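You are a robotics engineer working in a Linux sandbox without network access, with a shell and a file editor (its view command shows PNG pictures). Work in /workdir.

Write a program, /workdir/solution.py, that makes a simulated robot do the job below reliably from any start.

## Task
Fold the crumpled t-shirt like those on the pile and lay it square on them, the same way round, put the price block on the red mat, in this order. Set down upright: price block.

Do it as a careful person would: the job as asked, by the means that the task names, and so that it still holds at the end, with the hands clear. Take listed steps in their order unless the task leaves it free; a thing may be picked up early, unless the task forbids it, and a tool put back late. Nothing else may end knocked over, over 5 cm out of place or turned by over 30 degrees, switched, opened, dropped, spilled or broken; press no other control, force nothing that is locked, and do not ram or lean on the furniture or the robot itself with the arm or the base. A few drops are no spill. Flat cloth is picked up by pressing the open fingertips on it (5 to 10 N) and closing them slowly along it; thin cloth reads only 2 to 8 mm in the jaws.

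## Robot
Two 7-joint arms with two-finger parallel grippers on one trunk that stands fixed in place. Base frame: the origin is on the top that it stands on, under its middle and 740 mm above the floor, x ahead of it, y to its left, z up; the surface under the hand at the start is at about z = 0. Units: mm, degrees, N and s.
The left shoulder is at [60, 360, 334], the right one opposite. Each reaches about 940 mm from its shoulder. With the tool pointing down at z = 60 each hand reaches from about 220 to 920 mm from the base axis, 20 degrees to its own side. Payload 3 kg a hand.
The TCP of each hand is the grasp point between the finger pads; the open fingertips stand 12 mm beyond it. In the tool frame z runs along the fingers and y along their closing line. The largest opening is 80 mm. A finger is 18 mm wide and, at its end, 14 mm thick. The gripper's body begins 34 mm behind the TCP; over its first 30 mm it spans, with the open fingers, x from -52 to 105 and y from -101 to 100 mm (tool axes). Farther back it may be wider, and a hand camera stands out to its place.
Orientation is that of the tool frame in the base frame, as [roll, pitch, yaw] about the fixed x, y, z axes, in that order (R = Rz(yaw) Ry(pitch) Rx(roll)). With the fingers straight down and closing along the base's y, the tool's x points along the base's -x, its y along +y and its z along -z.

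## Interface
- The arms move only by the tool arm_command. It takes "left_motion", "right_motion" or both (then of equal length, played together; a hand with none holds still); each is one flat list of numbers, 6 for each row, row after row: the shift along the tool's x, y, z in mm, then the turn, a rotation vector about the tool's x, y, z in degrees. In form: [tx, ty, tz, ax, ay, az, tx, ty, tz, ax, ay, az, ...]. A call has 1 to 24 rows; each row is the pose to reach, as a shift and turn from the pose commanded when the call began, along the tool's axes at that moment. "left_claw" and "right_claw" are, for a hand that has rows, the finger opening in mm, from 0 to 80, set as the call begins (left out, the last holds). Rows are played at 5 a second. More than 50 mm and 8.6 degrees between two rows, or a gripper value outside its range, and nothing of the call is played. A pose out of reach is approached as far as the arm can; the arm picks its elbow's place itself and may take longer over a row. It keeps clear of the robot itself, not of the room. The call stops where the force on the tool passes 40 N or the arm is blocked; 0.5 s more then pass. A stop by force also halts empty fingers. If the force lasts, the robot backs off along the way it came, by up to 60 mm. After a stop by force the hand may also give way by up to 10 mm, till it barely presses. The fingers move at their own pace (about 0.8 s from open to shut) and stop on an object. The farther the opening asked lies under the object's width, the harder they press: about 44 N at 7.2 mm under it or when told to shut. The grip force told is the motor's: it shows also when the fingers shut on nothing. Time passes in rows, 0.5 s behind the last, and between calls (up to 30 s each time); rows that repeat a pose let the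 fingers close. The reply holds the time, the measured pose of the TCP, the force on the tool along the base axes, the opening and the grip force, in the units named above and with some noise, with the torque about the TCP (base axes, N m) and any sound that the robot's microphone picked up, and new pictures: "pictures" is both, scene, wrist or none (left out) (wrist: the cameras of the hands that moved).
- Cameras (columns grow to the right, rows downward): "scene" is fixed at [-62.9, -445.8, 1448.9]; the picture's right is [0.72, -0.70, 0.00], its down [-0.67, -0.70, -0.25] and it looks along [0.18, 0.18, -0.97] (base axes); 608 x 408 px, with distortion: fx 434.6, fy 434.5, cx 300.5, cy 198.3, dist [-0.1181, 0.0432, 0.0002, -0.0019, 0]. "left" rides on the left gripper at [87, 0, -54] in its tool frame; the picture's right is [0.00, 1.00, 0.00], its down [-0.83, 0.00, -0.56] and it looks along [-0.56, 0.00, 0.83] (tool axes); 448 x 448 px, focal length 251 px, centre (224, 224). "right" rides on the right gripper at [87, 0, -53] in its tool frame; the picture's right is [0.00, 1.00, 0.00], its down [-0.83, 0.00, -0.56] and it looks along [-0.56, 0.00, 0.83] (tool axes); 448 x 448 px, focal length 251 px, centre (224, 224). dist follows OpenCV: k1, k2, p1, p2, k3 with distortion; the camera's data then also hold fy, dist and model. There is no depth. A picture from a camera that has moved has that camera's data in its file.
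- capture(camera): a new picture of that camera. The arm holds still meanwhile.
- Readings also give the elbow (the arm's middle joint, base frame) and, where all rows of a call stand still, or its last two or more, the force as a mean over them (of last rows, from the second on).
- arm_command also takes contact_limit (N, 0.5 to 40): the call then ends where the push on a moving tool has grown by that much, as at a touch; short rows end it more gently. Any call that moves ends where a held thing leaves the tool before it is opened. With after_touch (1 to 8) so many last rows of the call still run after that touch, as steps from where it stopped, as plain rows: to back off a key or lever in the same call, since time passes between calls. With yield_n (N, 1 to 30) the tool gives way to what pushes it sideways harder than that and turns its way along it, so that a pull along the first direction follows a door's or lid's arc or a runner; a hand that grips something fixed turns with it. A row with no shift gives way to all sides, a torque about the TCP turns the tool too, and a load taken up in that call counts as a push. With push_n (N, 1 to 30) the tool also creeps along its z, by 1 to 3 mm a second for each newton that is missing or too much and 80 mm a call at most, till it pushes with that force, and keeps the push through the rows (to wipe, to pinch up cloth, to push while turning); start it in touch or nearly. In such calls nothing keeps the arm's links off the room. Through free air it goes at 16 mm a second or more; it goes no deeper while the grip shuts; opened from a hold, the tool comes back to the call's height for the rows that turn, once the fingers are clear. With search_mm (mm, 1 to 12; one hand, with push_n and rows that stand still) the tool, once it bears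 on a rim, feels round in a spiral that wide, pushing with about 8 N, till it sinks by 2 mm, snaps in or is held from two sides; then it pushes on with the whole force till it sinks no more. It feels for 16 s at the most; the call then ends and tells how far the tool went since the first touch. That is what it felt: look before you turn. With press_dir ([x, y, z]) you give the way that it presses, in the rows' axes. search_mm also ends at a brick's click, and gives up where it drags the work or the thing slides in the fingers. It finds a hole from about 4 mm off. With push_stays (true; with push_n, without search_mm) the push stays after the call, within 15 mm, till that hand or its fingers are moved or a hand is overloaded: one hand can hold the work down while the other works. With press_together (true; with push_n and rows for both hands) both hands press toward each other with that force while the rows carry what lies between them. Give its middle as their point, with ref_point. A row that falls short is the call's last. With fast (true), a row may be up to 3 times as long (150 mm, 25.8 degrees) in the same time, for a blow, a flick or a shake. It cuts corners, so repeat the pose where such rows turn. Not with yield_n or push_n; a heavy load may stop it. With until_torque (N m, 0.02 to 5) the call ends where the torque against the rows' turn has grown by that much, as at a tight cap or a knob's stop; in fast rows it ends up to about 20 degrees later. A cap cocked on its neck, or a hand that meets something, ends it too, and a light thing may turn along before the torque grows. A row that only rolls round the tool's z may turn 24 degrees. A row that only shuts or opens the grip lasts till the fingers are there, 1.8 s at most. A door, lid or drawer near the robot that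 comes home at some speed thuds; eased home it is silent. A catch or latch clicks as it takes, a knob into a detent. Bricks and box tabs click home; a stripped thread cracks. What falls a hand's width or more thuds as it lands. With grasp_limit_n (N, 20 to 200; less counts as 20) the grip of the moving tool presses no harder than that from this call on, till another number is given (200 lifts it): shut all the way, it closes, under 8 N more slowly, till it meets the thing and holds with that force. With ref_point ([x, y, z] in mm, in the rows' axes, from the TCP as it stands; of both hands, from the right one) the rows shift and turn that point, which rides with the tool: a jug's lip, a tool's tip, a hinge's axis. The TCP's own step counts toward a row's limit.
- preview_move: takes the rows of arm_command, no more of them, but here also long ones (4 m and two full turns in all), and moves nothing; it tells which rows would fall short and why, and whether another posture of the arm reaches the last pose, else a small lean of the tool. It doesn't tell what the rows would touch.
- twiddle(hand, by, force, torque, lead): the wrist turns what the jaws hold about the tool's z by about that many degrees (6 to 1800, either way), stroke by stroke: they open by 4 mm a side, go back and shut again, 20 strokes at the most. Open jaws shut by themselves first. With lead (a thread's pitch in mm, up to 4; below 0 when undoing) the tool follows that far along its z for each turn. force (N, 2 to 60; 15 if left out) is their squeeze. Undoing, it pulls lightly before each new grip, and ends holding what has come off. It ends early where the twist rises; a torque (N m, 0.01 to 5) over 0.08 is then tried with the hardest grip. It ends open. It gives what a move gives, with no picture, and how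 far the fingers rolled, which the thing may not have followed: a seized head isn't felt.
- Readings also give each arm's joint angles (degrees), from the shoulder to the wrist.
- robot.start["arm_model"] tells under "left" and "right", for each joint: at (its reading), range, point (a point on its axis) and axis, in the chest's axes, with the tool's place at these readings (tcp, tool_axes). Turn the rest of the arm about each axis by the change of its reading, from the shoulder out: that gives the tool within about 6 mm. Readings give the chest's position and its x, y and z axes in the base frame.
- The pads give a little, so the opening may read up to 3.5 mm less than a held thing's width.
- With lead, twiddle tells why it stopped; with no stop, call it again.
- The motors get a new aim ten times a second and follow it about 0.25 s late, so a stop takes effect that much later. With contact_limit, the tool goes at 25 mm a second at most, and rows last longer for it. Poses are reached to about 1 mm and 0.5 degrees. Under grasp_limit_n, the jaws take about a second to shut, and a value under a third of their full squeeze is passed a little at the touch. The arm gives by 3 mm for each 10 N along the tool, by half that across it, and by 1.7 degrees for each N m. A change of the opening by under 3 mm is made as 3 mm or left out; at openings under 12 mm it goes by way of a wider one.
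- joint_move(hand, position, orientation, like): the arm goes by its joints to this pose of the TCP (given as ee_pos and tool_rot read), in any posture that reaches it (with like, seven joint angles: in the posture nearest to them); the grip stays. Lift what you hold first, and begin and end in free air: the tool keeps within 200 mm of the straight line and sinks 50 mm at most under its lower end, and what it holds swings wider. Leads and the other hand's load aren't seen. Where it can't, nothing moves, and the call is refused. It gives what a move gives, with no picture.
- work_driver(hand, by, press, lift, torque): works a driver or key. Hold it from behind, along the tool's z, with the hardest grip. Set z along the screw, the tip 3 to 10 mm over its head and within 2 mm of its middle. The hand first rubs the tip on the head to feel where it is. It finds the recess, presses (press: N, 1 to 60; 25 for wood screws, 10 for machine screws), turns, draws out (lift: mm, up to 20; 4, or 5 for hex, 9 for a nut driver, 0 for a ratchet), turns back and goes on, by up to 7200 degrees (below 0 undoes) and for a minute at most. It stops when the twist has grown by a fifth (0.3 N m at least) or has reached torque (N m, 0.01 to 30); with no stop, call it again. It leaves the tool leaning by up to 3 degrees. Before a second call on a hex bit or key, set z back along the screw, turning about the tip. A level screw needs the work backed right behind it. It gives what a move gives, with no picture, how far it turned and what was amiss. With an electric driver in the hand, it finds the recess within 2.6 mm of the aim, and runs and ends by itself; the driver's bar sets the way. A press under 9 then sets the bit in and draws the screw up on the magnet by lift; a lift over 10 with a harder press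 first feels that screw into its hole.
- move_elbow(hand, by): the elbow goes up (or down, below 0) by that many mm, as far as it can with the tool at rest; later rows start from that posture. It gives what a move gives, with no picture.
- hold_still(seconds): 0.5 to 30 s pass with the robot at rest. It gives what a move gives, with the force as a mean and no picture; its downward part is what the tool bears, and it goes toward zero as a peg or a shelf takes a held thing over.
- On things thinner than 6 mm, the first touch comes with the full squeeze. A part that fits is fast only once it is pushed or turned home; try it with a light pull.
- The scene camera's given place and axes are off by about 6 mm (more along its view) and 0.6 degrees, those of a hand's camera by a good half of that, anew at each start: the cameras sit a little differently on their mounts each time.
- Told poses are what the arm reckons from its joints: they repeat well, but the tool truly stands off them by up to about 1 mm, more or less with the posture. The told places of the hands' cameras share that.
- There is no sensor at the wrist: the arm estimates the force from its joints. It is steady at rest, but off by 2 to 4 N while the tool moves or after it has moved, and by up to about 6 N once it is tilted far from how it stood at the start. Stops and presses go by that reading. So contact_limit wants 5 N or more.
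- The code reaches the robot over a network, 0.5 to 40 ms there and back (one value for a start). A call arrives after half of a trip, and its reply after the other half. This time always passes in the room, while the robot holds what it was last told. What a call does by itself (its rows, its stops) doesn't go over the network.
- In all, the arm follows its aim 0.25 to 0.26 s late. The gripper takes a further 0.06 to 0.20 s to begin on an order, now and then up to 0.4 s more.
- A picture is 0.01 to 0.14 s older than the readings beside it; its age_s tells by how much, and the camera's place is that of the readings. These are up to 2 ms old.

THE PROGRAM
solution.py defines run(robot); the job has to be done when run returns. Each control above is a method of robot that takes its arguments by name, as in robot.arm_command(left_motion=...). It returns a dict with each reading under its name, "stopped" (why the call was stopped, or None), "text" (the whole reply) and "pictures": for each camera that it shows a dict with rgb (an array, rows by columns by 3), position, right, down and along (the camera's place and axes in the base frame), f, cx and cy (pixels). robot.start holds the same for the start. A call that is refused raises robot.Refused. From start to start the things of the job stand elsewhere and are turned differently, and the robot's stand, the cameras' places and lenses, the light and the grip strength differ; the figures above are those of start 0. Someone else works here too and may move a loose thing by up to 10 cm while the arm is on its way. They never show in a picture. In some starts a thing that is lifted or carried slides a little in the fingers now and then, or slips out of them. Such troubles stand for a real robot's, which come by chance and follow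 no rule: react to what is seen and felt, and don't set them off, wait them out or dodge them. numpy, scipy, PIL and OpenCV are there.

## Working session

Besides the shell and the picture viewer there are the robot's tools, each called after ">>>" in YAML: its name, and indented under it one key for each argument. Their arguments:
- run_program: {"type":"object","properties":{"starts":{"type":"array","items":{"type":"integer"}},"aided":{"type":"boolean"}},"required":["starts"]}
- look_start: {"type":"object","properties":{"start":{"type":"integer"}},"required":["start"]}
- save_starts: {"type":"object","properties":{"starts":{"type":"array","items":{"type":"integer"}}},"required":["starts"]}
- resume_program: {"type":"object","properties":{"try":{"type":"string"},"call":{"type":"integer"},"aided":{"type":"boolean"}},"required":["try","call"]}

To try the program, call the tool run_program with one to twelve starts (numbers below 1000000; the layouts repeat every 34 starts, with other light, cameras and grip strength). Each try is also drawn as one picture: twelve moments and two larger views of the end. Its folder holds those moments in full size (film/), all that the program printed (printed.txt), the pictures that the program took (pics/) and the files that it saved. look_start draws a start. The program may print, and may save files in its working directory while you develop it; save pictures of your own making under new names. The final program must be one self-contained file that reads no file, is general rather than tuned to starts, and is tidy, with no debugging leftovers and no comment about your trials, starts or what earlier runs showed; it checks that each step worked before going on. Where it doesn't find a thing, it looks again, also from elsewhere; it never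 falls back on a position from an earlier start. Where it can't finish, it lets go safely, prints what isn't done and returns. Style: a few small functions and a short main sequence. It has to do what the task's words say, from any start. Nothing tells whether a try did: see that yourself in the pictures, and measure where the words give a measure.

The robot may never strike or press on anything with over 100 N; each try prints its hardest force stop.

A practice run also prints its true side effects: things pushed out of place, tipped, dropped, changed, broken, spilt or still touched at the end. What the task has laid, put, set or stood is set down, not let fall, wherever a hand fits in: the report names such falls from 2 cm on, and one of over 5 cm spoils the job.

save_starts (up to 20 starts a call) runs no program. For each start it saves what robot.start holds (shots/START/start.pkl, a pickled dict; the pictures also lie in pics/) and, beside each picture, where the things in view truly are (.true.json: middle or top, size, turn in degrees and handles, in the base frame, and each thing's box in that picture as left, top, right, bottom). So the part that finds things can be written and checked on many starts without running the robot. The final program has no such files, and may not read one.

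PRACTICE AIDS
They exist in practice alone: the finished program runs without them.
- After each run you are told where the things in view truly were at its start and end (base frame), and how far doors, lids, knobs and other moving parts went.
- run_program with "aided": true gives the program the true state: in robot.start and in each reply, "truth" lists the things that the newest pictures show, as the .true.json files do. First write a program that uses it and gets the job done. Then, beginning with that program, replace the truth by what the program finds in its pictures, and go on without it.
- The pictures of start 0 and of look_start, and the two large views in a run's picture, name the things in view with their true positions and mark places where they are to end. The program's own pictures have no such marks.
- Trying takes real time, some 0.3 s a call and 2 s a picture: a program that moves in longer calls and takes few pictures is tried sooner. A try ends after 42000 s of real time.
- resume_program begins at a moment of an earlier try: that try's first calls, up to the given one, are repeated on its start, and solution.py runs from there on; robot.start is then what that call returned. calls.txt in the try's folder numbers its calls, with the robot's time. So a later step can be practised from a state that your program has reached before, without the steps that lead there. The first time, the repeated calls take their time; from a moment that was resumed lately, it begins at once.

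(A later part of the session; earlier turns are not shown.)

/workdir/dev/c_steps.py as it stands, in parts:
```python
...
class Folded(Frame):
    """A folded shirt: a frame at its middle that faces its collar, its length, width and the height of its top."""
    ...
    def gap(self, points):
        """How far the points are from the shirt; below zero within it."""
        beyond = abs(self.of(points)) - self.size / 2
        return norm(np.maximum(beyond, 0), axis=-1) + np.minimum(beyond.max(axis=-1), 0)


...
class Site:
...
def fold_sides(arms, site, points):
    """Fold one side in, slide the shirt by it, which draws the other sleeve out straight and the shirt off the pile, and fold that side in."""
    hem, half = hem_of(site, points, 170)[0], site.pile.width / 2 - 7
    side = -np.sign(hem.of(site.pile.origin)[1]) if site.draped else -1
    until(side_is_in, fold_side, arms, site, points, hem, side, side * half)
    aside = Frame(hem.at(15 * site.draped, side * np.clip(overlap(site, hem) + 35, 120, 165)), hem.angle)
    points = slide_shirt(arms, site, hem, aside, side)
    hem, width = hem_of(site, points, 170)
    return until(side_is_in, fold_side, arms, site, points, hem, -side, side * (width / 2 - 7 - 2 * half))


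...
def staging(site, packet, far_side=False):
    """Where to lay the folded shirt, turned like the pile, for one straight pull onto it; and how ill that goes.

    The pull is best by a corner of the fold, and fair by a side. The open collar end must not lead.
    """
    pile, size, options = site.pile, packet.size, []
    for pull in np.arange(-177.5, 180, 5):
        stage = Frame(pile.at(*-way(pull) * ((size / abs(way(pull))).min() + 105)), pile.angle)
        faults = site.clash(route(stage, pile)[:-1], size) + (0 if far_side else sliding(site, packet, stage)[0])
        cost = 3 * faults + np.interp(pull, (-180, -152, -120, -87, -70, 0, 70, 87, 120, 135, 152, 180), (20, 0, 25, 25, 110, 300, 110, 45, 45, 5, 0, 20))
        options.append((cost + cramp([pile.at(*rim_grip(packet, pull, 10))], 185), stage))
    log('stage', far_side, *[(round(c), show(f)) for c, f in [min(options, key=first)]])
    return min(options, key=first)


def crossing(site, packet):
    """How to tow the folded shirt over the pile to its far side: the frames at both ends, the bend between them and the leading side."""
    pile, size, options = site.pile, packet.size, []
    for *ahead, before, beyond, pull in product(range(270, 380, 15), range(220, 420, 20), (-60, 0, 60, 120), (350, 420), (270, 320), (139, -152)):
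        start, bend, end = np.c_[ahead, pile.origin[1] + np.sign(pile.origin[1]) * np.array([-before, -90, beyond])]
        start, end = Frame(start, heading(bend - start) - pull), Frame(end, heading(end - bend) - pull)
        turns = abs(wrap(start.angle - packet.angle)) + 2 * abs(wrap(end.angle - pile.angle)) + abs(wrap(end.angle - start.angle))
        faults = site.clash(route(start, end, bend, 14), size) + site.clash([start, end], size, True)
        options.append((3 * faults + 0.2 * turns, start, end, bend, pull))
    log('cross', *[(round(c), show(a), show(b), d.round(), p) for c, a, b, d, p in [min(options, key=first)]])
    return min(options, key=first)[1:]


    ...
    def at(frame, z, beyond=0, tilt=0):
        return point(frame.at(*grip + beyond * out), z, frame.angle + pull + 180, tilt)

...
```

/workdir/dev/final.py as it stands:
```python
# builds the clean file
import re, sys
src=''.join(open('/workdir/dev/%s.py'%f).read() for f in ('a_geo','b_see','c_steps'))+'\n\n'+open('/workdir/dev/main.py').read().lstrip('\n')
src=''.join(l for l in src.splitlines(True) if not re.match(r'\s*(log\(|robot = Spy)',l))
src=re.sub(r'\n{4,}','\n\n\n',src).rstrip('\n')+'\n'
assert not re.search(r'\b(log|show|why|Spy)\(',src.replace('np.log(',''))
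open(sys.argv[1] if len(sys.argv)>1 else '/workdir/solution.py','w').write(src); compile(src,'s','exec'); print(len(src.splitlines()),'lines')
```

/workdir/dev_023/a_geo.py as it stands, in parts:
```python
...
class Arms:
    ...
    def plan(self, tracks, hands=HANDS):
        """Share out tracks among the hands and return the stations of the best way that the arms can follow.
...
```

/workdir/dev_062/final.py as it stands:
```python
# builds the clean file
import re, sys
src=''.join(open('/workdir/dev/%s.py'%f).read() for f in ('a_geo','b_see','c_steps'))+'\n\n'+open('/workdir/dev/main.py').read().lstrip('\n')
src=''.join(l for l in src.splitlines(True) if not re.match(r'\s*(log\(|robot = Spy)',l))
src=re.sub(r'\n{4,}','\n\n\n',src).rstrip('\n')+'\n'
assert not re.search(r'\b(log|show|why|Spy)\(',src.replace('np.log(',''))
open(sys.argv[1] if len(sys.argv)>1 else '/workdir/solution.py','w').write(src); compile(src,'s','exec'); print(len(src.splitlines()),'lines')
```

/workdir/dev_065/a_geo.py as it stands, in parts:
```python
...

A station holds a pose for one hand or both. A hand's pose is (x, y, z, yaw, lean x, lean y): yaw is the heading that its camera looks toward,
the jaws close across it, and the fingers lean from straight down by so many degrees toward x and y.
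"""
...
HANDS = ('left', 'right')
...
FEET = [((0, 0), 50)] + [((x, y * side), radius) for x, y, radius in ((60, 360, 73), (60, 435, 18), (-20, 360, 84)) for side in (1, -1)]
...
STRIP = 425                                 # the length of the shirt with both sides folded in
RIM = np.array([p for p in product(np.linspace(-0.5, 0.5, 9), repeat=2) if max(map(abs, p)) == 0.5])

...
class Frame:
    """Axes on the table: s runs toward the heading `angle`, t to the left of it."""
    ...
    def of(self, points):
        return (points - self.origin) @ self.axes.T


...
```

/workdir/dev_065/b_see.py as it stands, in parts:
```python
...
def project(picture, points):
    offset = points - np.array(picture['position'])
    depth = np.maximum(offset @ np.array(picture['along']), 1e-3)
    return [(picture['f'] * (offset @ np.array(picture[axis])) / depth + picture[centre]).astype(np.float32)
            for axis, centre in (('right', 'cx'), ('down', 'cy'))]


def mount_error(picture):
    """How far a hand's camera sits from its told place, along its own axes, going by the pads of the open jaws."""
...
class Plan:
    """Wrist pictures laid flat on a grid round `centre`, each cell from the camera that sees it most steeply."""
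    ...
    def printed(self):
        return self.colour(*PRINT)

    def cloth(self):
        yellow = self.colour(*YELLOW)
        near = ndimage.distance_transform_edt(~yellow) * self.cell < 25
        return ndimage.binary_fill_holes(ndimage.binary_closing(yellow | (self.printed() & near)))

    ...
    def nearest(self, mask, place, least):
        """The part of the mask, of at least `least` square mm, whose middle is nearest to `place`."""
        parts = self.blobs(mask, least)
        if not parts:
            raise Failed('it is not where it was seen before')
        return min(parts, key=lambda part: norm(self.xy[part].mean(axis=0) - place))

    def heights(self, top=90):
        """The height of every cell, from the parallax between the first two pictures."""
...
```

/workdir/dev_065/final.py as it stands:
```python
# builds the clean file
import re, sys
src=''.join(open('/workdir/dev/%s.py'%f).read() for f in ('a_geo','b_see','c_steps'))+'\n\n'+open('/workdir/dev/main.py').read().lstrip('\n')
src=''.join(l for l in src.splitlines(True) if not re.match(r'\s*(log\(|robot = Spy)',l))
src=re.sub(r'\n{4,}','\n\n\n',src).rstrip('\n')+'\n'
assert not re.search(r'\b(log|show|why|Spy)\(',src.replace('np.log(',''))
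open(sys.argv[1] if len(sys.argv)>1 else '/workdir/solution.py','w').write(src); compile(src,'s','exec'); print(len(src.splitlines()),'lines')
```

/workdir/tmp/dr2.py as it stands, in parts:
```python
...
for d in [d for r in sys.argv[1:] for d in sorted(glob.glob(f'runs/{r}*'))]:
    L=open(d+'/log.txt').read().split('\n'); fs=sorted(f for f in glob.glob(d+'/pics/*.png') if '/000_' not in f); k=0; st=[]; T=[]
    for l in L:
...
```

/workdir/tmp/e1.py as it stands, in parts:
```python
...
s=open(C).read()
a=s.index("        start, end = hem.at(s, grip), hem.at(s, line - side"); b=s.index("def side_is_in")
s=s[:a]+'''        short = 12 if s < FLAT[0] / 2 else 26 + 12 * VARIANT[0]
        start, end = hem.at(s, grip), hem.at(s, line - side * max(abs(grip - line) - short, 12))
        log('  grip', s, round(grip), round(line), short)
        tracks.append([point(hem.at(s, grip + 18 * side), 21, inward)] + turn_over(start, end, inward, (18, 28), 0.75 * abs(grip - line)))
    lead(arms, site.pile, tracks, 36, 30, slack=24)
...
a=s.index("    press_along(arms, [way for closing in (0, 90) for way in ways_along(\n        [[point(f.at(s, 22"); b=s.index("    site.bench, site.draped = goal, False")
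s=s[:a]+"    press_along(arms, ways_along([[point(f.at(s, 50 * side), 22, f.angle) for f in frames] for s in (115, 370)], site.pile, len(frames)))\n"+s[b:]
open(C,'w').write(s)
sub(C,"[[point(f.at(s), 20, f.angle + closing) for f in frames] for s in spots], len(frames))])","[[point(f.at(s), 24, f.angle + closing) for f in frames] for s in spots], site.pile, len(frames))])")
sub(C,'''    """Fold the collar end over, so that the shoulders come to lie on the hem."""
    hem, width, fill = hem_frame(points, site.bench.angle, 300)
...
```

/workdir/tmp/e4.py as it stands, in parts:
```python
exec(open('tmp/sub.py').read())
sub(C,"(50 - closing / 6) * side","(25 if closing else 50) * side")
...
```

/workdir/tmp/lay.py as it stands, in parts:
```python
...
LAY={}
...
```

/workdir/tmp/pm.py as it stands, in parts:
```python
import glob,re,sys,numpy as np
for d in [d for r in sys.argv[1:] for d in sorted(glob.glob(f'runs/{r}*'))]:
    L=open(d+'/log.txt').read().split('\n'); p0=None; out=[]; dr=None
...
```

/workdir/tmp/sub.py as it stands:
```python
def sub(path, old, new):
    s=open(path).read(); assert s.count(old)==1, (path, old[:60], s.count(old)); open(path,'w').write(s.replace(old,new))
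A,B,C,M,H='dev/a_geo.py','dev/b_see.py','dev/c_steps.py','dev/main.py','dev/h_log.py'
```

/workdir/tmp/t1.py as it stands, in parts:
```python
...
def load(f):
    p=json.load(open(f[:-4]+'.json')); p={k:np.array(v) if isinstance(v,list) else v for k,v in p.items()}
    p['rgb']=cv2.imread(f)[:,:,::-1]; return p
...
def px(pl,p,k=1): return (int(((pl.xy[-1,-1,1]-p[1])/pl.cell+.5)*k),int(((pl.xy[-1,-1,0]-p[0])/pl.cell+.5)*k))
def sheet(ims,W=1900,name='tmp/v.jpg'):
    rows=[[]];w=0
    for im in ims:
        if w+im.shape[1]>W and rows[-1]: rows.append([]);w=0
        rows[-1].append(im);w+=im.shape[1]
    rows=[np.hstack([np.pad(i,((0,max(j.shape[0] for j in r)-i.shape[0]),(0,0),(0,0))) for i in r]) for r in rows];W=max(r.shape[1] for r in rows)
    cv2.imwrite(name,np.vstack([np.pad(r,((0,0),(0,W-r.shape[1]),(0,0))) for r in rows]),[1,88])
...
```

```bash
cd /workdir; python3 dev/final.py; cat > tmp/chk.py <<'E'
import ast,re,sys,collections
src=open('/workdir/solution.py').read(); T=ast.parse(src)
names=collections.Counter(n.id for n in ast.walk(T) if isinstance(n,ast.Name) and isinstance(n.ctx,ast.Load))+collections.Counter(n.attr for n in ast.walk(T) if isinstance(n,ast.Attribute) and isinstance(n.ctx,ast.Load))
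for n in ast.walk(T):
    if isinstance(n,(ast.FunctionDef,ast.ClassDef)) and not names[n.name] and not n.name.startswith('__'): print('unused def',n.name)
    if isinstance(n,ast.Attribute) and isinstance(n.ctx,ast.Store) and not names[n.attr]: print('unused attr',n.attr)
    if isinstance(n,ast.FunctionDef):
        ld={m.id for m in ast.walk(n) if isinstance(m,ast.Name) and isinstance(m.ctx,ast.Load)}
        st={m.id for m in ast.walk(n) if isinstance(m,ast.Name) and isinstance(m.ctx,ast.Store)}|{a.arg for a in n.args.args}
        if st-ld-{'_','self'}: print('unused in',n.name,st-ld-{'_','self'})
        if n.end_lineno-n.lineno>24: print('long',n.name,n.end_lineno-n.lineno)
for n in T.body:
    if isinstance(n,ast.Assign):
        for m in ast.walk(n):
            if isinstance(m,ast.Name) and isinstance(m.ctx,ast.Store) and not names[m.id]: print('unused const',m.id)
L=src.split('\n'); print(len(L),'lines; over 130:',sum(len(l)>130 for l in L),'over 140:',[(i+1,len(l)) for i,l in enumerate(L) if len(l)>140])
E
python3 tmp/chk.py; cat tmp/t1.py | head -30; cat tmp/lay.py | head -20; ls runs/066_start274 runs/066_start274/pics | head -20; cat runs/066_start274/pics/$(ls runs/066_start274/pics | grep json | tail -1) | head -c 600
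```

```text
1217 lines
long open_out 28
unused def run
1218 lines; over 130: 27 over 140: [(3, 142), (912, 143), (1015, 154), (1023, 146)]
import sys,json,glob
exec(open('dev/a_geo.py').read()); exec(open('dev/b_see.py').read())
def load(f):
    p=json.load(open(f[:-4]+'.json')); p={k:np.array(v) if isinstance(v,list) else v for k,v in p.items()}
    p['rgb']=cv2.imread(f)[:,:,::-1]; return p
def show(pl,mask=None,k=1):
    im=np.clip(pl.rgb*255,0,255).astype(np.uint8)[:,:,::-1].copy()
    if mask is not None: im[mask&~ndimage.binary_erosion(mask)]=(255,0,0)
    return cv2.resize(im[::-1,::-1],None,fx=k,fy=k,interpolation=cv2.INTER_CUBIC)
def px(pl,p,k=1): return (int(((pl.xy[-1,-1,1]-p[1])/pl.cell+.5)*k),int(((pl.xy[-1,-1,0]-p[0])/pl.cell+.5)*k))
def sheet(ims,W=1900,name='tmp/v.jpg'):
    rows=[[]];w=0
    for im in ims:
        if w+im.shape[1]>W and rows[-1]: rows.append([]);w=0
        rows[-1].append(im);w+=im.shape[1]
    rows=[np.hstack([np.pad(i,((0,max(j.shape[0] for j in r)-i.shape[0]),(0,0),(0,0))) for i in r]) for r in rows];W=max(r.shape[1] for r in rows)
    cv2.imwrite(name,np.vstack([np.pad(r,((0,0),(0,W-r.shape[1]),(0,0))) for r in rows]),[1,88])
if __name__=='__main__':
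  import time
  for f,d in (('011_start13/pics/021_left',80),('011_start14/pics/021_left',80),('011_start19/pics/021_left',80),('009_start14/pics/062_left',230),('009_start14/pics/079_left',230)):
    t=time.time(); pl=Plan([load('runs/'+f+'.png')],(400,0),350); m=pl.blobs(pl.cloth(),5000)[0]
    fr,w,fill=hem_frame(pl.xy[m],180,d,2); print(fr.origin.round(),fr.angle,round(w),round(fill,3),round(time.time()-t,2))
import json,glob,pickle,numpy as np,re
LAY={}
for n in range(34):
    T={}
    for f in glob.glob(f'shots/{n}/pics/*.true.json'):
        for t in json.load(open(f))['things']:
            k=t['name']+(str(int(t['centre'][2])) if 'folded' in t['name'] else ''); T[k]=t
    L={}
    t=T.get('folded yellow t-shirt31') or T.get('folded yellow t-shirt32')
    if t: L['pile']=(*t['centre'][:2],(t['yaw']+90+180)%360-180)
    t=T.get('price block')
    if t: L['block']=(*t['centre'][:2],t['yaw'])
    t=T.get('red mat')
    if t: L['mat']=(*t['top'][:2],t['yaw'])
    t=T.get('yellow t-shirt')
    if t: L['heap']=tuple(t['centre'][:2])
    for f in sorted(glob.glob(f'runs/0[23][0-9]_start{n}/log.txt')):
        s=open(f).read(); m=re.search(r'folded \[ *(-?\d+)\. +(-?\d+)\.\] (-?[\d.]+)',s); b=re.search(r'site (\d+).*\[\[(-?\d+)\.0, (-?\d+)',s)
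        if m and b:
            L.setdefault('pile',tuple(map(float,m.groups()))); L.setdefault('block',(float(b.group(2)),float(b.group(3)),0)); L['front']=int(b.group(1))
runs/066_start274:
calls.txt
film
film.png
log.txt
pics
printed.txt
solution.py

runs/066_start274/pics:
000_left.json
000_left.png
000_right.json
000_right.png
000_scene.json
000_scene.png
005_left.json
005_left.png
006_right.json
006_right.png
{"position": [350.7, 548.5, 315.3], "right": [-0.7105, 0.7037, -0.0014], "down": [0.6674, 0.6745, 0.3158], "along": [0.2231, 0.2235, -0.9489], "f": 250.8, "cx": 224.0, "cy": 224.0, "age_s": 0.031}
```

```bash
cd /workdir; python3 - <<'E'
exec(open('tmp/sub.py').read())
sub(A,'''A station holds a pose for one hand or both. A hand's pose is (x, y, z, yaw, lean x, lean y): yaw is the heading that its camera looks toward,
the jaws close across it, and the fingers lean from straight down by so many degrees toward x and y.''','''A station holds a pose for one hand or both. A hand's pose is (x, y, z, yaw, lean x, lean y): yaw is the heading that its
camera looks toward, the jaws close across it, and the fingers lean from straight down by so many degrees toward x and y.''')
sub(C,'''"""Fold one side in, slide the shirt by it, which draws the other sleeve out straight and the shirt off the pile, and fold that side in."""''','''"""Fold one side in, slide the shirt by it, which draws the other sleeve out straight, and fold that side in."""''')
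sub(C,'''        cost = 3 * faults + np.interp(pull, (-180, -152, -120, -87, -70, 0, 70, 87, 120, 135, 152, 180), (20, 0, 25, 25, 110, 300, 110, 45, 45, 5, 0, 20))
''','''        cost = 3 * faults + np.interp(pull, *PULLS)
''')
sub(C,'''    for *ahead, before, beyond, pull in product(range(270, 380, 15), range(220, 420, 20), (-60, 0, 60, 120), (350, 420), (270, 320), (139, -152)):
''','''    xs = range(270, 380, 15), range(220, 420, 20), (-60, 0, 60, 120)
    for *ahead, before, beyond, pull in product(*xs, (350, 420), (270, 320), (139, -152)):
''')
sub(A,'''RIM = np.array(''','''# Directions to tow the folded shirt in, counted from its collar, and how ill it keeps its shape in each.
PULLS = (-180, -152, -120, -87, -70, 0, 70, 87, 120, 135, 152, 180), (20, 0, 25, 25, 110, 300, 110, 45, 45, 5, 0, 20)
RIM = np.array(''')
E
python3 dev/final.py; python3 tmp/chk.py
cat > tmp/end.py <<'E'
# end.py RUN.. : without a log: the packet before its last pull and the stack, collar down, with the pile as it was before
exec(open('tmp/t1.py').read().split("if __name__")[0]); exec(open('dev/c_steps.py').read()); log=lambda *a:None
S=312
def upright(P,f,z,half=165,size=S):
    pl=Plan(P,f.origin,half*1.42,cell=1.0,z=z); im=np.clip(pl.rgb*255,0,255).astype(np.uint8)[::-1,::-1,::-1].copy()
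    q=np.array([px(pl,p) for p in [f.at(-half,-half),f.at(-half,half),f.at(half,-half)]],np.float32)
    return cv2.warpAffine(im,cv2.getAffineTransform(q,np.float32([(0,0),(size,0),(0,size)])),(size,size))
def meas(P,c,beside=None):
    fo=lambda pl: pl.nearest(pl.cloth()&(beside.gap(pl.xy)>10 if beside else True),c,15000)
    pl=Plan(P,c,230,z=40); top=np.median(pl.heights(110)[fo(pl)]); pl=Plan(P,c,230,z=top-8); return Folded(pl,fo(pl),top)
def aim(P):
    c=np.mean([p['position'][:2]+p['along'][:2]*(p['position'][2]-40)/-p['along'][2] for p in P],0); d=np.mean([p['along'][:2] for p in P],0); return c-40*d/norm(d)
ims=[]
for d in [d for r in sys.argv[1:] for d in sorted(glob.glob(f'runs/{r}*'))]:
    fs=sorted(f for f in glob.glob(d+'/pics/*.png') if '/000_' not in f); Z=[json.load(open(f[:-4]+'.json'))['position'][2] for f in fs]
    pairs=[]; i=0
    while i<len(fs)-1:
        if fs[i][-9:]==fs[i+1][-9:] and 385<Z[i]<425 and 385<Z[i+1]<425: pairs.append([load(f) for f in fs[i:i+2]]); i+=1
        i+=1
    mo={h:mount_error(load(d+'/pics/000_%s.png'%h)) for h in HANDS}
    try:
        pile=meas(pairs[0],aim(pairs[0]))
        for P in pairs[1:-1]:
            if norm(aim(P)-pile.origin)<110: pile=meas(P,pile.origin)
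        pk=meas(pairs[-2],aim(pairs[-2]),pile); whole=meas(pairs[-1],pile.origin)
    except Exception as e: print(d,'--',repr(e)); continue
    im=upright(pairs[-2],pk,pk.top-8); cv2.putText(im,'%s L%d %dx%d'%(d[5:].replace('_start',' '),int(d.split('start')[1])%34,pk.length,pk.width),(4,14),0,.45,(255,255,255),1); ims.append(im)
    im=upright(pairs[-1],pile,whole.top-8); k=S/330
    for e,c in ((0,(0,0,255)),(25,(255,0,0))): cv2.rectangle(im,(int(S/2-(94.5+e)*k),int(S/2-(114.5+e)*k)),(int(S/2+(94.5+e)*k),int(S/2+(114.5+e)*k)),c,1)
    sh=whole.plan.nearest(whole.plan.cloth()&(whole.plan.heights(110)>whole.top-17),pile.origin,15000); lo,hi=np.percentile(pile.of(whole.plan.xy[sh]),[.3,99.7],axis=0)
    off=np.r_[lo+[114.5,94.5],hi-[114.5,94.5]].round().astype(int)
    cv2.putText(im,'edges %s top %d'%(off.tolist(),whole.top),(4,14),0,.45,(255,255,255),1); ims.append(im); print(d[5:],'whole %dx%d'%(whole.length,whole.width),'edges',off,open(d+'/printed.txt').read().strip()[:60])
sheet(ims,1900)
E
python3 tmp/end.py 066_start27 066_start303
```

```text
1220 lines
long open_out 28
unused def run
1221 lines; over 130: 23 over 140: []
066_start274 whole 223x212 edges [  2 -16 -13   3] Done.
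066_start277 whole 211x200 edges [ 12  -1 -11   3] Done.
066_start279 whole 233x208 edges [ 4 -8 -5  1] Done.
066_start303 whole 229x215 edges [10  3 -4 19] Stopped, because the block is not in sight. Not done: put th
```

>>> run_program:
  starts: [340,341,342,343,344,345,346,347,348,349,350,351]

```text
start 340: the program ran to its end; ended at 338 s after 186 calls; force stops 0; side effects: none; picture: runs/070_start340/film.png
truly, at the start (base frame, mm): yellow t-shirt middle [201.0, -65.0, 28.0], its own corners (two of the hem, then the upper outer ends) [[136.0, -63.0, 2.0], [184.0, -141.0, 2.0], [220.0, -160.0, 1.0], [139.0, 4.0, 1.0]], the middle of its top edge [303.0, -62.0, 2.0], 20% lying open; price block middle [71.0, -716.0, 17.0], turned -60.0 degrees; red mat top [25.0, -575.0, 3.0], turned -90.0 degrees
truly, at the end (base frame, mm): yellow t-shirt middle [287.0, -497.0, 54.0], its own corners (two of the hem, then the upper outer ends) [[381.0, -449.0, 52.0], [368.0, -519.0, 50.0], [287.0, -511.0, 46.0], [280.0, -408.0, 54.0]], the middle of its top edge [397.0, -505.0, 43.0], 28% lying open; price block middle [24.0, -575.0, 20.0], turned -90.0 degrees; red mat top [25.0, -575.0, 3.0], turned -90.0 degrees
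Done.

start 341: the program ran to its end; ended at 327 s after 187 calls; force stops 0; side effects: none; picture: runs/070_start341/film.png
truly, at the start (base frame, mm): yellow t-shirt middle [180.0, -62.0, 28.0], its own corners (two of the hem, then the upper outer ends) [[119.0, -39.0, 2.0], [141.0, -129.0, 2.0], [169.0, -158.0, 1.0], [143.0, 23.0, 1.0]], the middle of its top edge [278.0, -90.0, 2.0], 20% lying open; price block middle [25.0, -738.0, 17.0], turned -172.0 degrees; red mat top [25.0, -575.0, 3.0], turned -90.0 degrees
truly, at the end (base frame, mm): yellow t-shirt middle [276.0, -501.0, 54.0], its own corners (two of the hem, then the upper outer ends) [[329.0, -434.0, 52.0], [352.0, -475.0, 50.0], [285.0, -469.0, 56.0], [232.0, -425.0, 62.0]], the middle of its top edge [379.0, -442.0, 43.0], 30% lying open; price block middle [24.0, -574.0, 20.0], turned -90.0 degrees; red mat top [25.0, -575.0, 3.0], turned -90.0 degrees
Done.

start 342: the program ran to its end; ended at 402 s after 222 calls; force stops 0; side effects: none; picture: runs/070_start342/film.png
truly, at the start (base frame, mm): yellow t-shirt middle [143.0, 95.0, 28.0], its own corners (two of the hem, then the upper outer ends) [[208.0, 103.0, 2.0], [148.0, 172.0, 2.0], [109.0, 186.0, 1.0], [215.0, 36.0, 1.0]], the middle of its top edge [43.0, 75.0, 2.0], 21% lying open; price block middle [382.0, 768.0, 17.0], turned 27.0 degrees; red mat top [375.0, 575.0, 3.0], turned 90.0 degrees; folded yellow t-shirt middle [61.0, 572.0, 31.0], turned 77.0 degrees; folded yellow t-shirt middle [51.0, 573.0, 10.0], turned 74.0 degrees
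truly, at the end (base frame, mm): yellow t-shirt middle [71.0, 569.0, 53.0], its own corners (two of the hem, then the upper outer ends) [[-18.0, 554.0, 52.0], [8.0, 619.0, 50.0], [52.0, 590.0, 46.0], [53.0, 493.0, 50.0]], the middle of its top edge [-45.0, 598.0, 43.0], 30% lying open; price block middle [377.0, 575.0, 20.0], turned 90.0 degrees; red mat top [375.0, 575.0, 3.0], turned 90.0 degrees
Done.

start 343: the program ran to its end; ended at 341 s after 187 calls; force stops 0; side effects: none; picture: runs/070_start343/film.png
truly, at the start (base frame, mm): yellow t-shirt middle [166.0, -113.0, 28.0], its own corners (two of the hem, then the upper outer ends) [[109.0, -80.0, 2.0], [114.0, -171.0, 2.0], [136.0, -206.0, 1.0], [145.0, -22.0, 1.0]], the middle of its top edge [256.0, -159.0, 2.0], 20% lying open; price block middle [132.0, -719.0, 17.0], turned -151.0 degrees; red mat top [25.0, -575.0, 3.0], turned -90.0 degrees; folded yellow t-shirt middle [318.0, -515.0, 31.0], turned -109.0 degrees
truly, at the end (base frame, mm): yellow t-shirt middle [312.0, -519.0, 55.0], its own corners (two of the hem, then the upper outer ends) [[400.0, -532.0, 51.0], [375.0, -571.0, 53.0], [307.0, -520.0, 53.0], [328.0, -484.0, 58.0]], the middle of its top edge [411.0, -565.0, 43.0], 28% lying open; price block middle [26.0, -576.0, 20.0], turned -90.0 degrees; red mat top [25.0, -575.0, 3.0], turned -90.0 degrees
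Done.

start 344: the program ran to its end; ended at 343 s after 189 calls; force stops 0; side effects: none; picture: runs/070_start344/film.png
truly, at the start (base frame, mm): yellow t-shirt middle [188.0, -71.0, 28.0], its own corners (two of the hem, then the upper outer ends) [[123.0, -60.0, 2.0], [161.0, -143.0, 2.0], [194.0, -167.0, 1.0], [136.0, 7.0, 1.0]], the middle of its top edge [289.0, -81.0, 2.0], 20% lying open; price block middle [10.0, -755.0, 17.0], turned 105.0 degrees; red mat top [25.0, -575.0, 3.0], turned -90.0 degrees; folded yellow t-shirt middle [250.0, -615.0, 31.0], turned -68.0 degrees; folded yellow t-shirt middle [258.0, -606.0, 10.0], turned -71.0 degrees
truly, at the end (base frame, mm): yellow t-shirt middle [242.0, -616.0, 54.0], its own corners (two of the hem, then the upper outer ends) [[312.0, -566.0, 52.0], [325.0, -607.0, 50.0], [240.0, -612.0, 47.0], [238.0, -557.0, 57.0]], the middle of its top edge [352.0, -588.0, 43.0], 28% lying open; price block middle [26.0, -575.0, 20.0], turned 60.0 degrees; red mat top [25.0, -575.0, 3.0], turned -90.0 degrees
Done.

start 345: the program ran to its end; ended at 352 s after 194 calls; force stops 0; side effects: none; picture: runs/070_start345/film.png
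truly, at the start (base frame, mm): yellow t-shirt middle [196.0, 23.0, 28.0], its own corners (two of the hem, then the upper outer ends) [[261.0, 25.0, 2.0], [208.0, 99.0, 2.0], [171.0, 116.0, 1.0], [262.0, -42.0, 1.0]], the middle of its top edge [94.0, 13.0, 2.0], 20% lying open; price block middle [390.0, 743.0, 17.0], turned -70.0 degrees; red mat top [375.0, 575.0, 3.0], turned 90.0 degrees; folded yellow t-shirt middle [158.0, 601.0, 31.0], turned 113.0 degrees
truly, at the end (base frame, mm): yellow t-shirt middle [163.0, 600.0, 53.0], its own corners (two of the hem, then the upper outer ends) [[108.0, 542.0, 54.0], [73.0, 604.0, 50.0], [158.0, 620.0, 47.0], [179.0, 522.0, 47.0]], the middle of its top edge [53.0, 566.0, 43.0], 29% lying open; price block middle [375.0, 575.0, 20.0], turned -90.0 degrees; red mat top [375.0, 575.0, 3.0], turned 90.0 degrees
Done.

start 346: the program ran to its end; ended at 336 s after 192 calls; force stops 0; side effects: shop shirt is still touched; picture: runs/070_start346/film.png
truly, at the start (base frame, mm): yellow t-shirt middle [210.0, -62.0, 28.0], its own corners (two of the hem, then the upper outer ends) [[150.0, -35.0, 2.0], [165.0, -126.0, 2.0], [191.0, -157.0, 1.0], [179.0, 26.0, 1.0]], the middle of its top edge [305.0, -98.0, 2.0], 21% lying open; price block middle [93.0, -698.0, 17.0], turned -29.0 degrees; red mat top [25.0, -575.0, 3.0], turned -90.0 degrees; folded yellow t-shirt middle [248.0, -493.0, 31.0], turned -85.0 degrees; folded yellow t-shirt middle [253.0, -481.0, 10.0], turned -88.0 degrees
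truly, at the end (base frame, mm): yellow t-shirt middle [243.0, -495.0, 53.0], its own corners (two of the hem, then the upper outer ends) [[326.0, -445.0, 51.0], [332.0, -519.0, 51.0], [230.0, -488.0, 51.0], [257.0, -449.0, 56.0]], the middle of its top edge [359.0, -495.0, 43.0], 29% lying open; price block middle [26.0, -588.0, 20.0], turned -90.0 degrees; red mat top [25.0, -575.0, 3.0], turned -90.0 degrees
Done.

start 347: the program ran to its end; ended at 398 s after 221 calls; force stops 0; side effects: none; picture: runs/070_start347/film.png
truly, at the start (base frame, mm): yellow t-shirt middle [161.0, 88.0, 28.0], its own corners (two of the hem, then the upper outer ends) [[226.0, 78.0, 2.0], [187.0, 161.0, 2.0], [154.0, 184.0, 1.0], [215.0, 12.0, 1.0]], the middle of its top edge [60.0, 97.0, 2.0], 20% lying open; price block middle [374.0, 684.0, 17.0], turned -89.0 degrees; red mat top [375.0, 575.0, 3.0], turned 90.0 degrees; folded yellow t-shirt middle [145.0, 568.0, 31.0], turned 72.0 degrees; folded yellow t-shirt middle [136.0, 566.0, 10.0], turned 70.0 degrees
truly, at the end (base frame, mm): yellow t-shirt middle [151.0, 567.0, 53.0], its own corners (two of the hem, then the upper outer ends) [[48.0, 568.0, 51.0], [79.0, 629.0, 50.0], [124.0, 574.0, 47.0], [134.0, 509.0, 53.0]], the middle of its top edge [47.0, 591.0, 48.0], 29% lying open; price block middle [377.0, 573.0, 20.0], turned -89.0 degrees; red mat top [375.0, 575.0, 3.0], turned 90.0 degrees
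Done.

start 348: the program ran to its end; ended at 384 s after 221 calls; force stops 0; side effects: none; picture: runs/070_start348/film.png
truly, at the start (base frame, mm): yellow t-shirt middle [238.0, -102.0, 28.0], its own corners (two of the hem, then the upper outer ends) [[173.0, -90.0, 2.0], [210.0, -174.0, 2.0], [243.0, -198.0, 1.0], [186.0, -24.0, 1.0]], the middle of its top edge [339.0, -113.0, 2.0], 20% lying open; price block middle [-21.0, -793.0, 17.0], turned -71.0 degrees; red mat top [25.0, -575.0, 3.0], turned -90.0 degrees; folded yellow t-shirt middle [279.0, -558.0, 31.0], turned -70.0 degrees; folded yellow t-shirt middle [287.0, -549.0, 10.0], turned -72.0 degrees
truly, at the end (base frame, mm): yellow t-shirt middle [254.0, -553.0, 53.0], its own corners (two of the hem, then the upper outer ends) [[315.0, -482.0, 53.0], [330.0, -549.0, 50.0], [277.0, -534.0, 48.0], [198.0, -466.0, 46.0]], the middle of its top edge [362.0, -500.0, 43.0], 29% lying open; price block middle [24.0, -575.0, 20.0], turned -90.0 degrees; red mat top [25.0, -575.0, 3.0], turned -90.0 degrees
Done.

start 349: the program ran to its end; ended at 409 s after 214 calls; force stops 0; side effects: none; picture: runs/070_start349/film.png
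truly, at the start (base frame, mm): yellow t-shirt middle [288.0, -385.0, 28.0], its own corners (two of the hem, then the upper outer ends) [[343.0, -421.0, 2.0], [342.0, -329.0, 2.0], [321.0, -294.0, 1.0], [306.0, -477.0, 1.0]], the middle of its top edge [199.0, -336.0, 2.0], 21% lying open; price block middle [453.0, 296.0, 17.0], turned 5.0 degrees; red mat top [425.0, 125.0, 3.0], turned 90.0 degrees; folded yellow t-shirt middle [229.0, 92.0, 31.0], turned 68.0 degrees; folded yellow t-shirt middle [220.0, 88.0, 10.0], turned 65.0 degrees
truly, at the end (base frame, mm): yellow t-shirt middle [233.0, 93.0, 55.0], its own corners (two of the hem, then the upper outer ends) [[145.0, 96.0, 51.0], [180.0, 156.0, 49.0], [243.0, 119.0, 46.0], [225.0, 22.0, 50.0]], the middle of its top edge [130.0, 121.0, 43.0], 28% lying open; price block middle [422.0, 124.0, 20.0], turned 90.0 degrees; red mat top [425.0, 125.0, 3.0], turned 90.0 degrees
Done.

start 350: the program ran to its end; ended at 402 s after 206 calls; force stops 0; side effects: none; picture: runs/070_start350/film.png
truly, at the start (base frame, mm): yellow t-shirt middle [282.0, -309.0, 28.0], its own corners (two of the hem, then the upper outer ends) [[341.0, -338.0, 2.0], [328.0, -247.0, 2.0], [303.0, -215.0, 1.0], [310.0, -398.0, 1.0]], the middle of its top edge [188.0, -271.0, 2.0], 21% lying open; price block middle [416.0, 347.0, 17.0], turned -55.0 degrees; red mat top [425.0, 225.0, 3.0], turned 90.0 degrees
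truly, at the end (base frame, mm): yellow t-shirt middle [254.0, 135.0, 54.0], its own corners (two of the hem, then the upper outer ends) [[165.0, 114.0, 51.0], [191.0, 155.0, 50.0], [208.0, 126.0, 47.0], [225.0, 80.0, 51.0]], the middle of its top edge [148.0, 173.0, 43.0], 29% lying open; price block middle [423.0, 237.0, 20.0], turned -120.0 degrees; red mat top [425.0, 225.0, 3.0], turned 90.0 degrees
Done.

start 351: the program ran to its end; ended at 327 s after 188 calls; force stops 0; side effects: none; picture: runs/070_start351/film.png
truly, at the start (base frame, mm): yellow t-shirt middle [213.0, -135.0, 28.0], its own corners (two of the hem, then the upper outer ends) [[155.0, -106.0, 2.0], [166.0, -197.0, 2.0], [191.0, -229.0, 1.0], [185.0, -46.0, 1.0]], the middle of its top edge [307.0, -174.0, 2.0], 21% lying open; price block middle [44.0, -687.0, 17.0], turned 74.0 degrees; red mat top [25.0, -575.0, 3.0], turned -90.0 degrees
truly, at the end (base frame, mm): yellow t-shirt middle [251.0, -495.0, 53.0], its own corners (two of the hem, then the upper outer ends) [[329.0, -449.0, 51.0], [342.0, -513.0, 51.0], [246.0, -491.0, 54.0], [271.0, -483.0, 49.0]], the middle of its top edge [365.0, -482.0, 43.0], 28% lying open; price block middle [25.0, -574.0, 20.0], turned 90.0 degrees; red mat top [25.0, -575.0, 3.0], turned -90.0 degrees
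Done.
```

```bash
cd /workdir; cp solution.py tmp/final_070.py; python3 tmp/end.py 070
```

```text
070_start340 whole 224x202 edges [ 5 -4 -9  3] Done.
070_start341 whole 228x199 edges [ 1 -4 -6  5] Done.
070_start342 whole 234x198 edges [ 2 -4 -6  1] Done.
070_start343 whole 217x199 edges [ 17 -13  -9  -3] Done.
070_start344 whole 226x195 edges [ 5 -5 -7 -2] Done.
070_start345 whole 226x201 edges [10 -8  0  2] Done.
070_start346 whole 228x201 edges [ 12 -11  -1  -1] Done.
070_start347 whole 227x197 edges [ 5 -6 -8 -1] Done.
070_start348 whole 235x200 edges [ -7   4 -10  11] Done.
070_start349 whole 222x194 edges [12 -6 -4 -4] Done.
070_start350 whole 223x215 edges [ 12 -20  -5   0] Done.
070_start351 whole 223x194 edges [-6  0 -6 13] Done.
```

View /workdir/tmp/v.jpg

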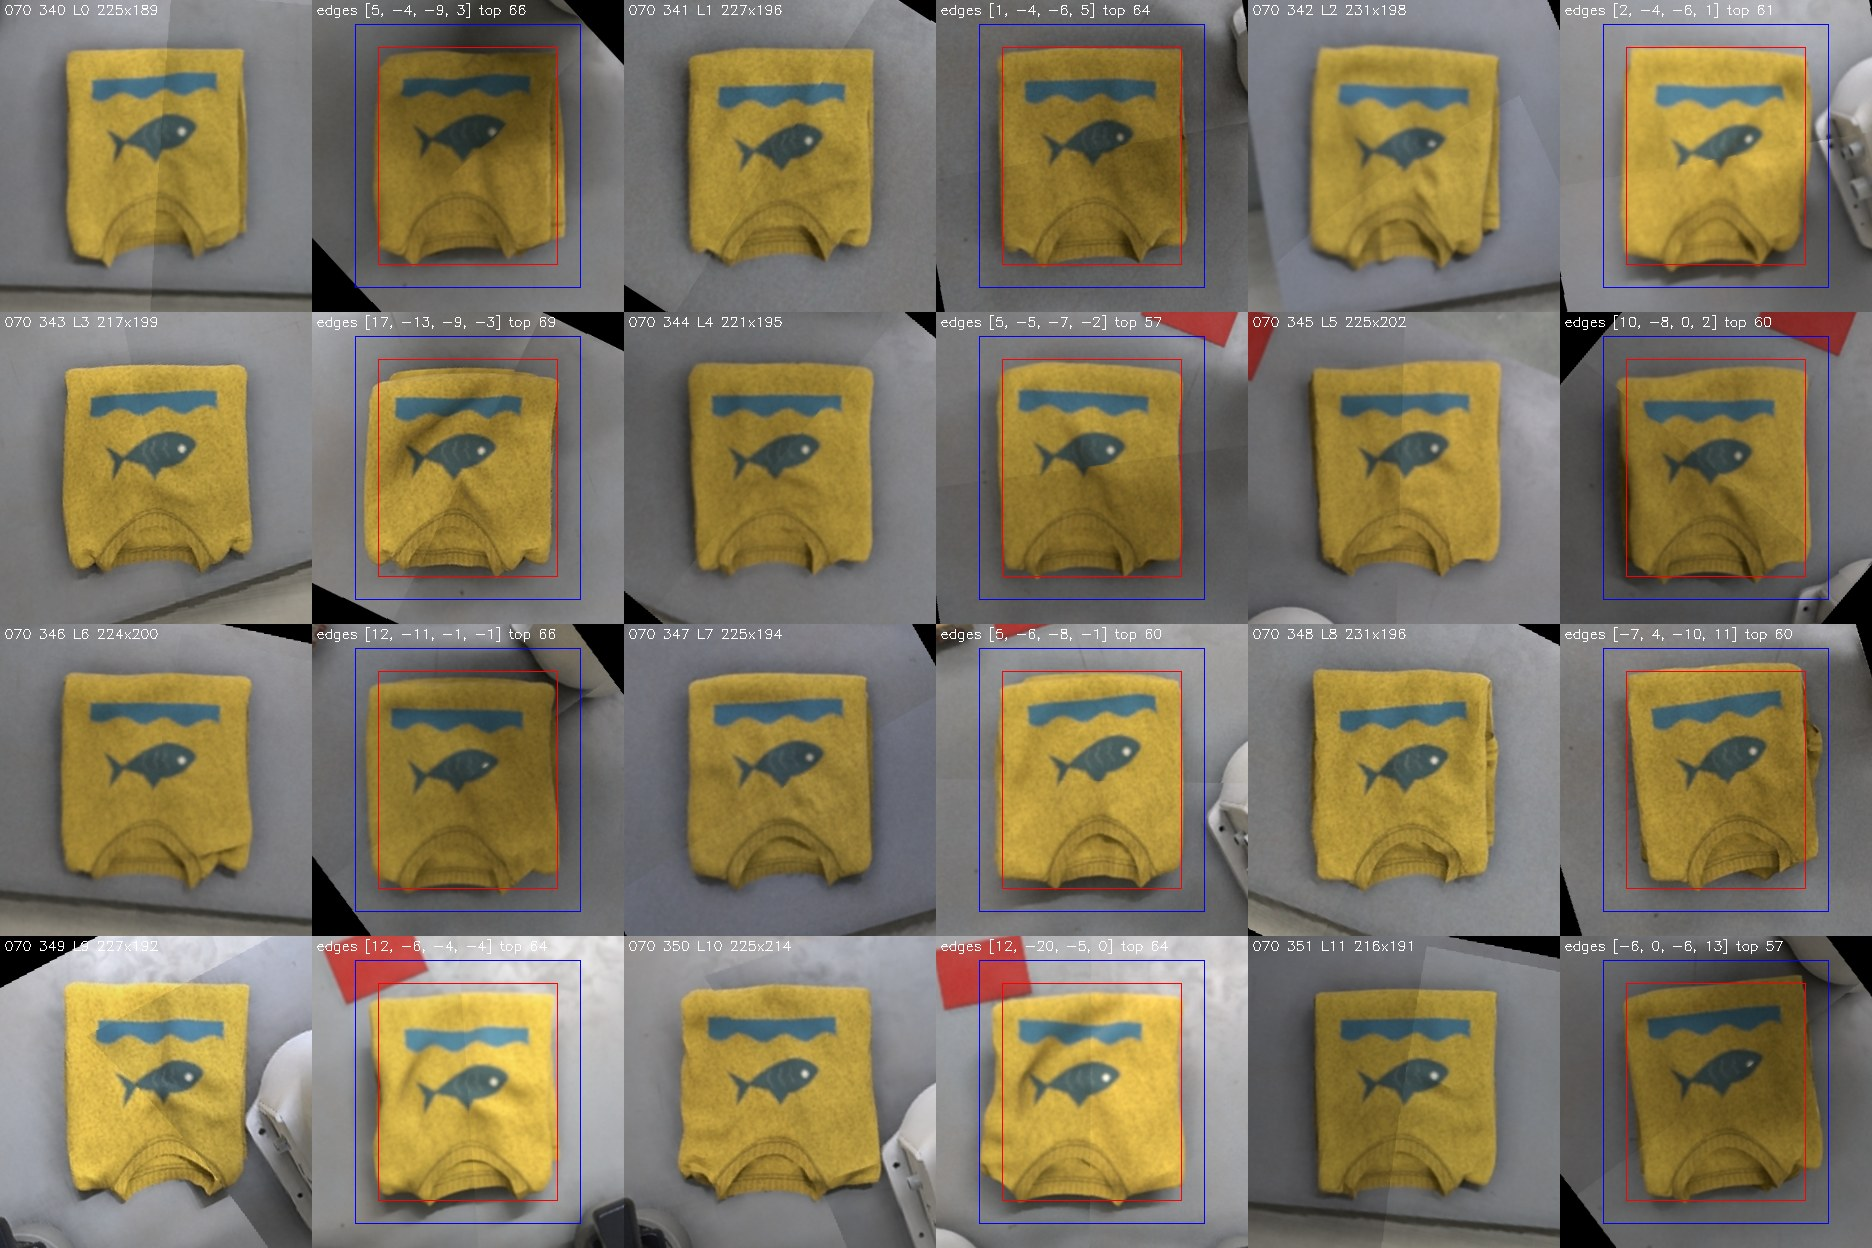

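View /workdir/runs/070_start346/film.png

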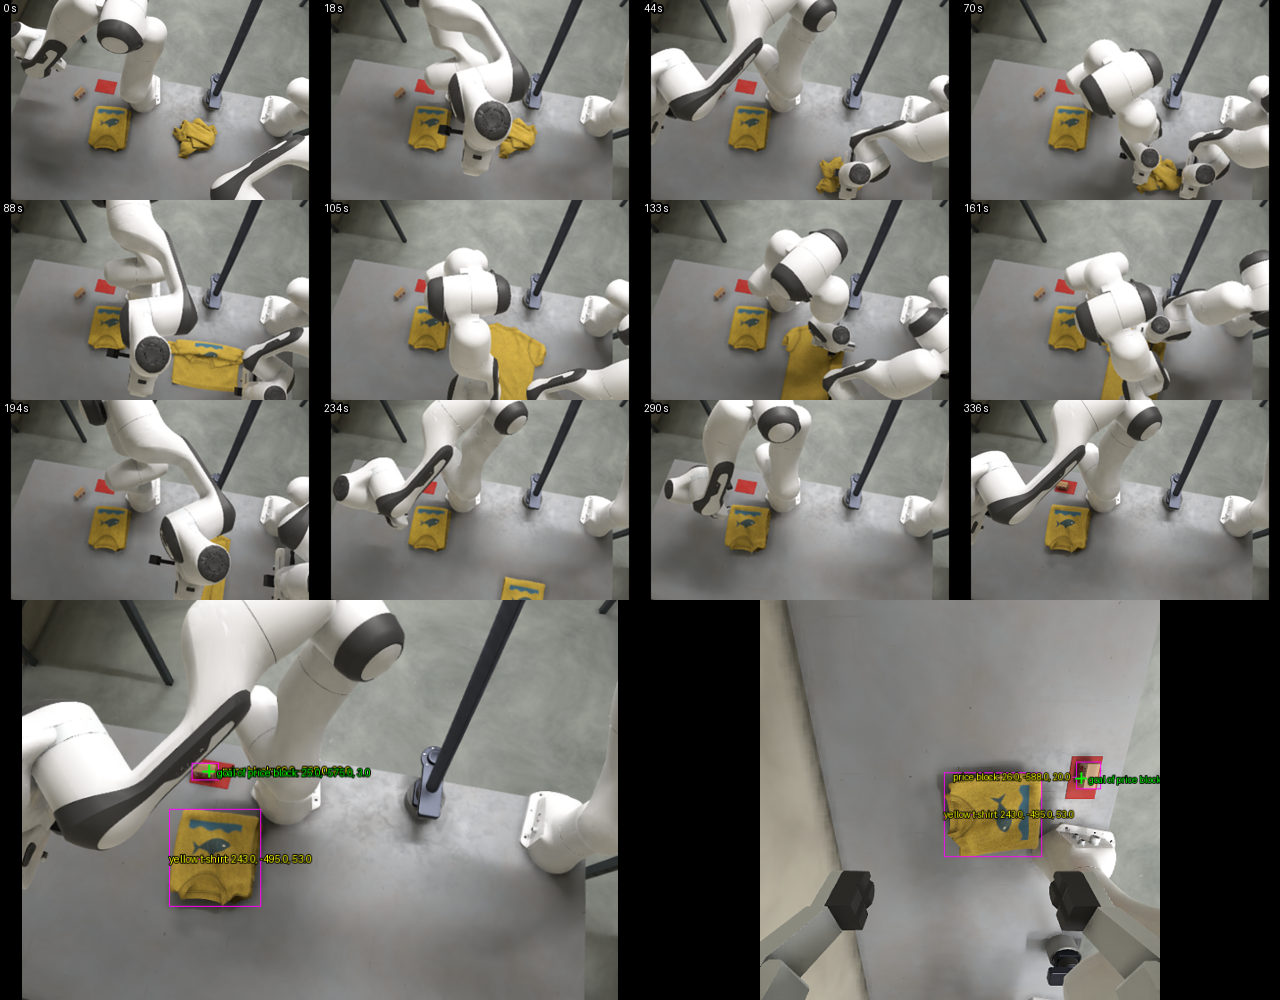

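```bash
cd /workdir; cat > tmp/z1.py <<'E'
exec(open('tmp/t1.py').read().split("if __name__")[0])
ims=[]
for d in sys.argv[1:]:
    d='runs/'+d; fs=sorted(f for f in glob.glob(d+'/pics/*.png') if '/000_' not in f)
    for f in fs[-12:]:
        p=load(f)
        if 'right' not in f: continue
        u,v=project(p,np.array([130,-405,50.]))
        if 40<u<408 and 40<v<290:
            im=cv2.resize(cv2.getRectSubPix(cv2.imread(f),(100,100),(float(u),float(v))),None,fx=4.5,fy=4.5,interpolation=cv2.INTER_CUBIC); im=(255*(im/255.)**.7).astype(np.uint8)
            cv2.putText(im,d[-3:]+' '+f[-13:-4]+str(p['position'].round()),(4,14),0,.45,(255,255,255),1); ims.append(im)
sheet(ims,1850)
E
python3 tmp/z1.py 070_start346 070_start351; python3 - <<'E'
exec(open('tmp/t1.py').read().split("if __name__")[0]); exec(open('tmp/lay.py').read().split("if __name__")[0])
for n,L in LAY.items():
    if 'pile' in L:
        f=Frame(L['pile'][:2],L['pile'][2]); g=np.array([p for p in product(np.linspace(-.5,.5,41),repeat=2) if max(map(abs,p))==.5]); rim=f.origin+g*[229,189]@f.axes
        d=min((norm(rim-c,axis=1).min()-r,c) for c,r in FEET)
        if d[0]<35: print(n,np.round(L['pile']),round(d[0]),d[1])
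E
```

```text
2 [ 61. 572. 167.] 21 (60, 435)
5 [ 158.  601. -157.] 27 (60, 435)
6 [ 248. -493.    5.] 9 (60, -360)
20 [ 43. 563. 172.] 12 (60, 435)
24 [148. 555. 178.] 11 (60, 435)
31 [  68.  590. -167.] 28 (-20, 360)
33 [ 204.  548. -159.] 19 (60, 360)
```

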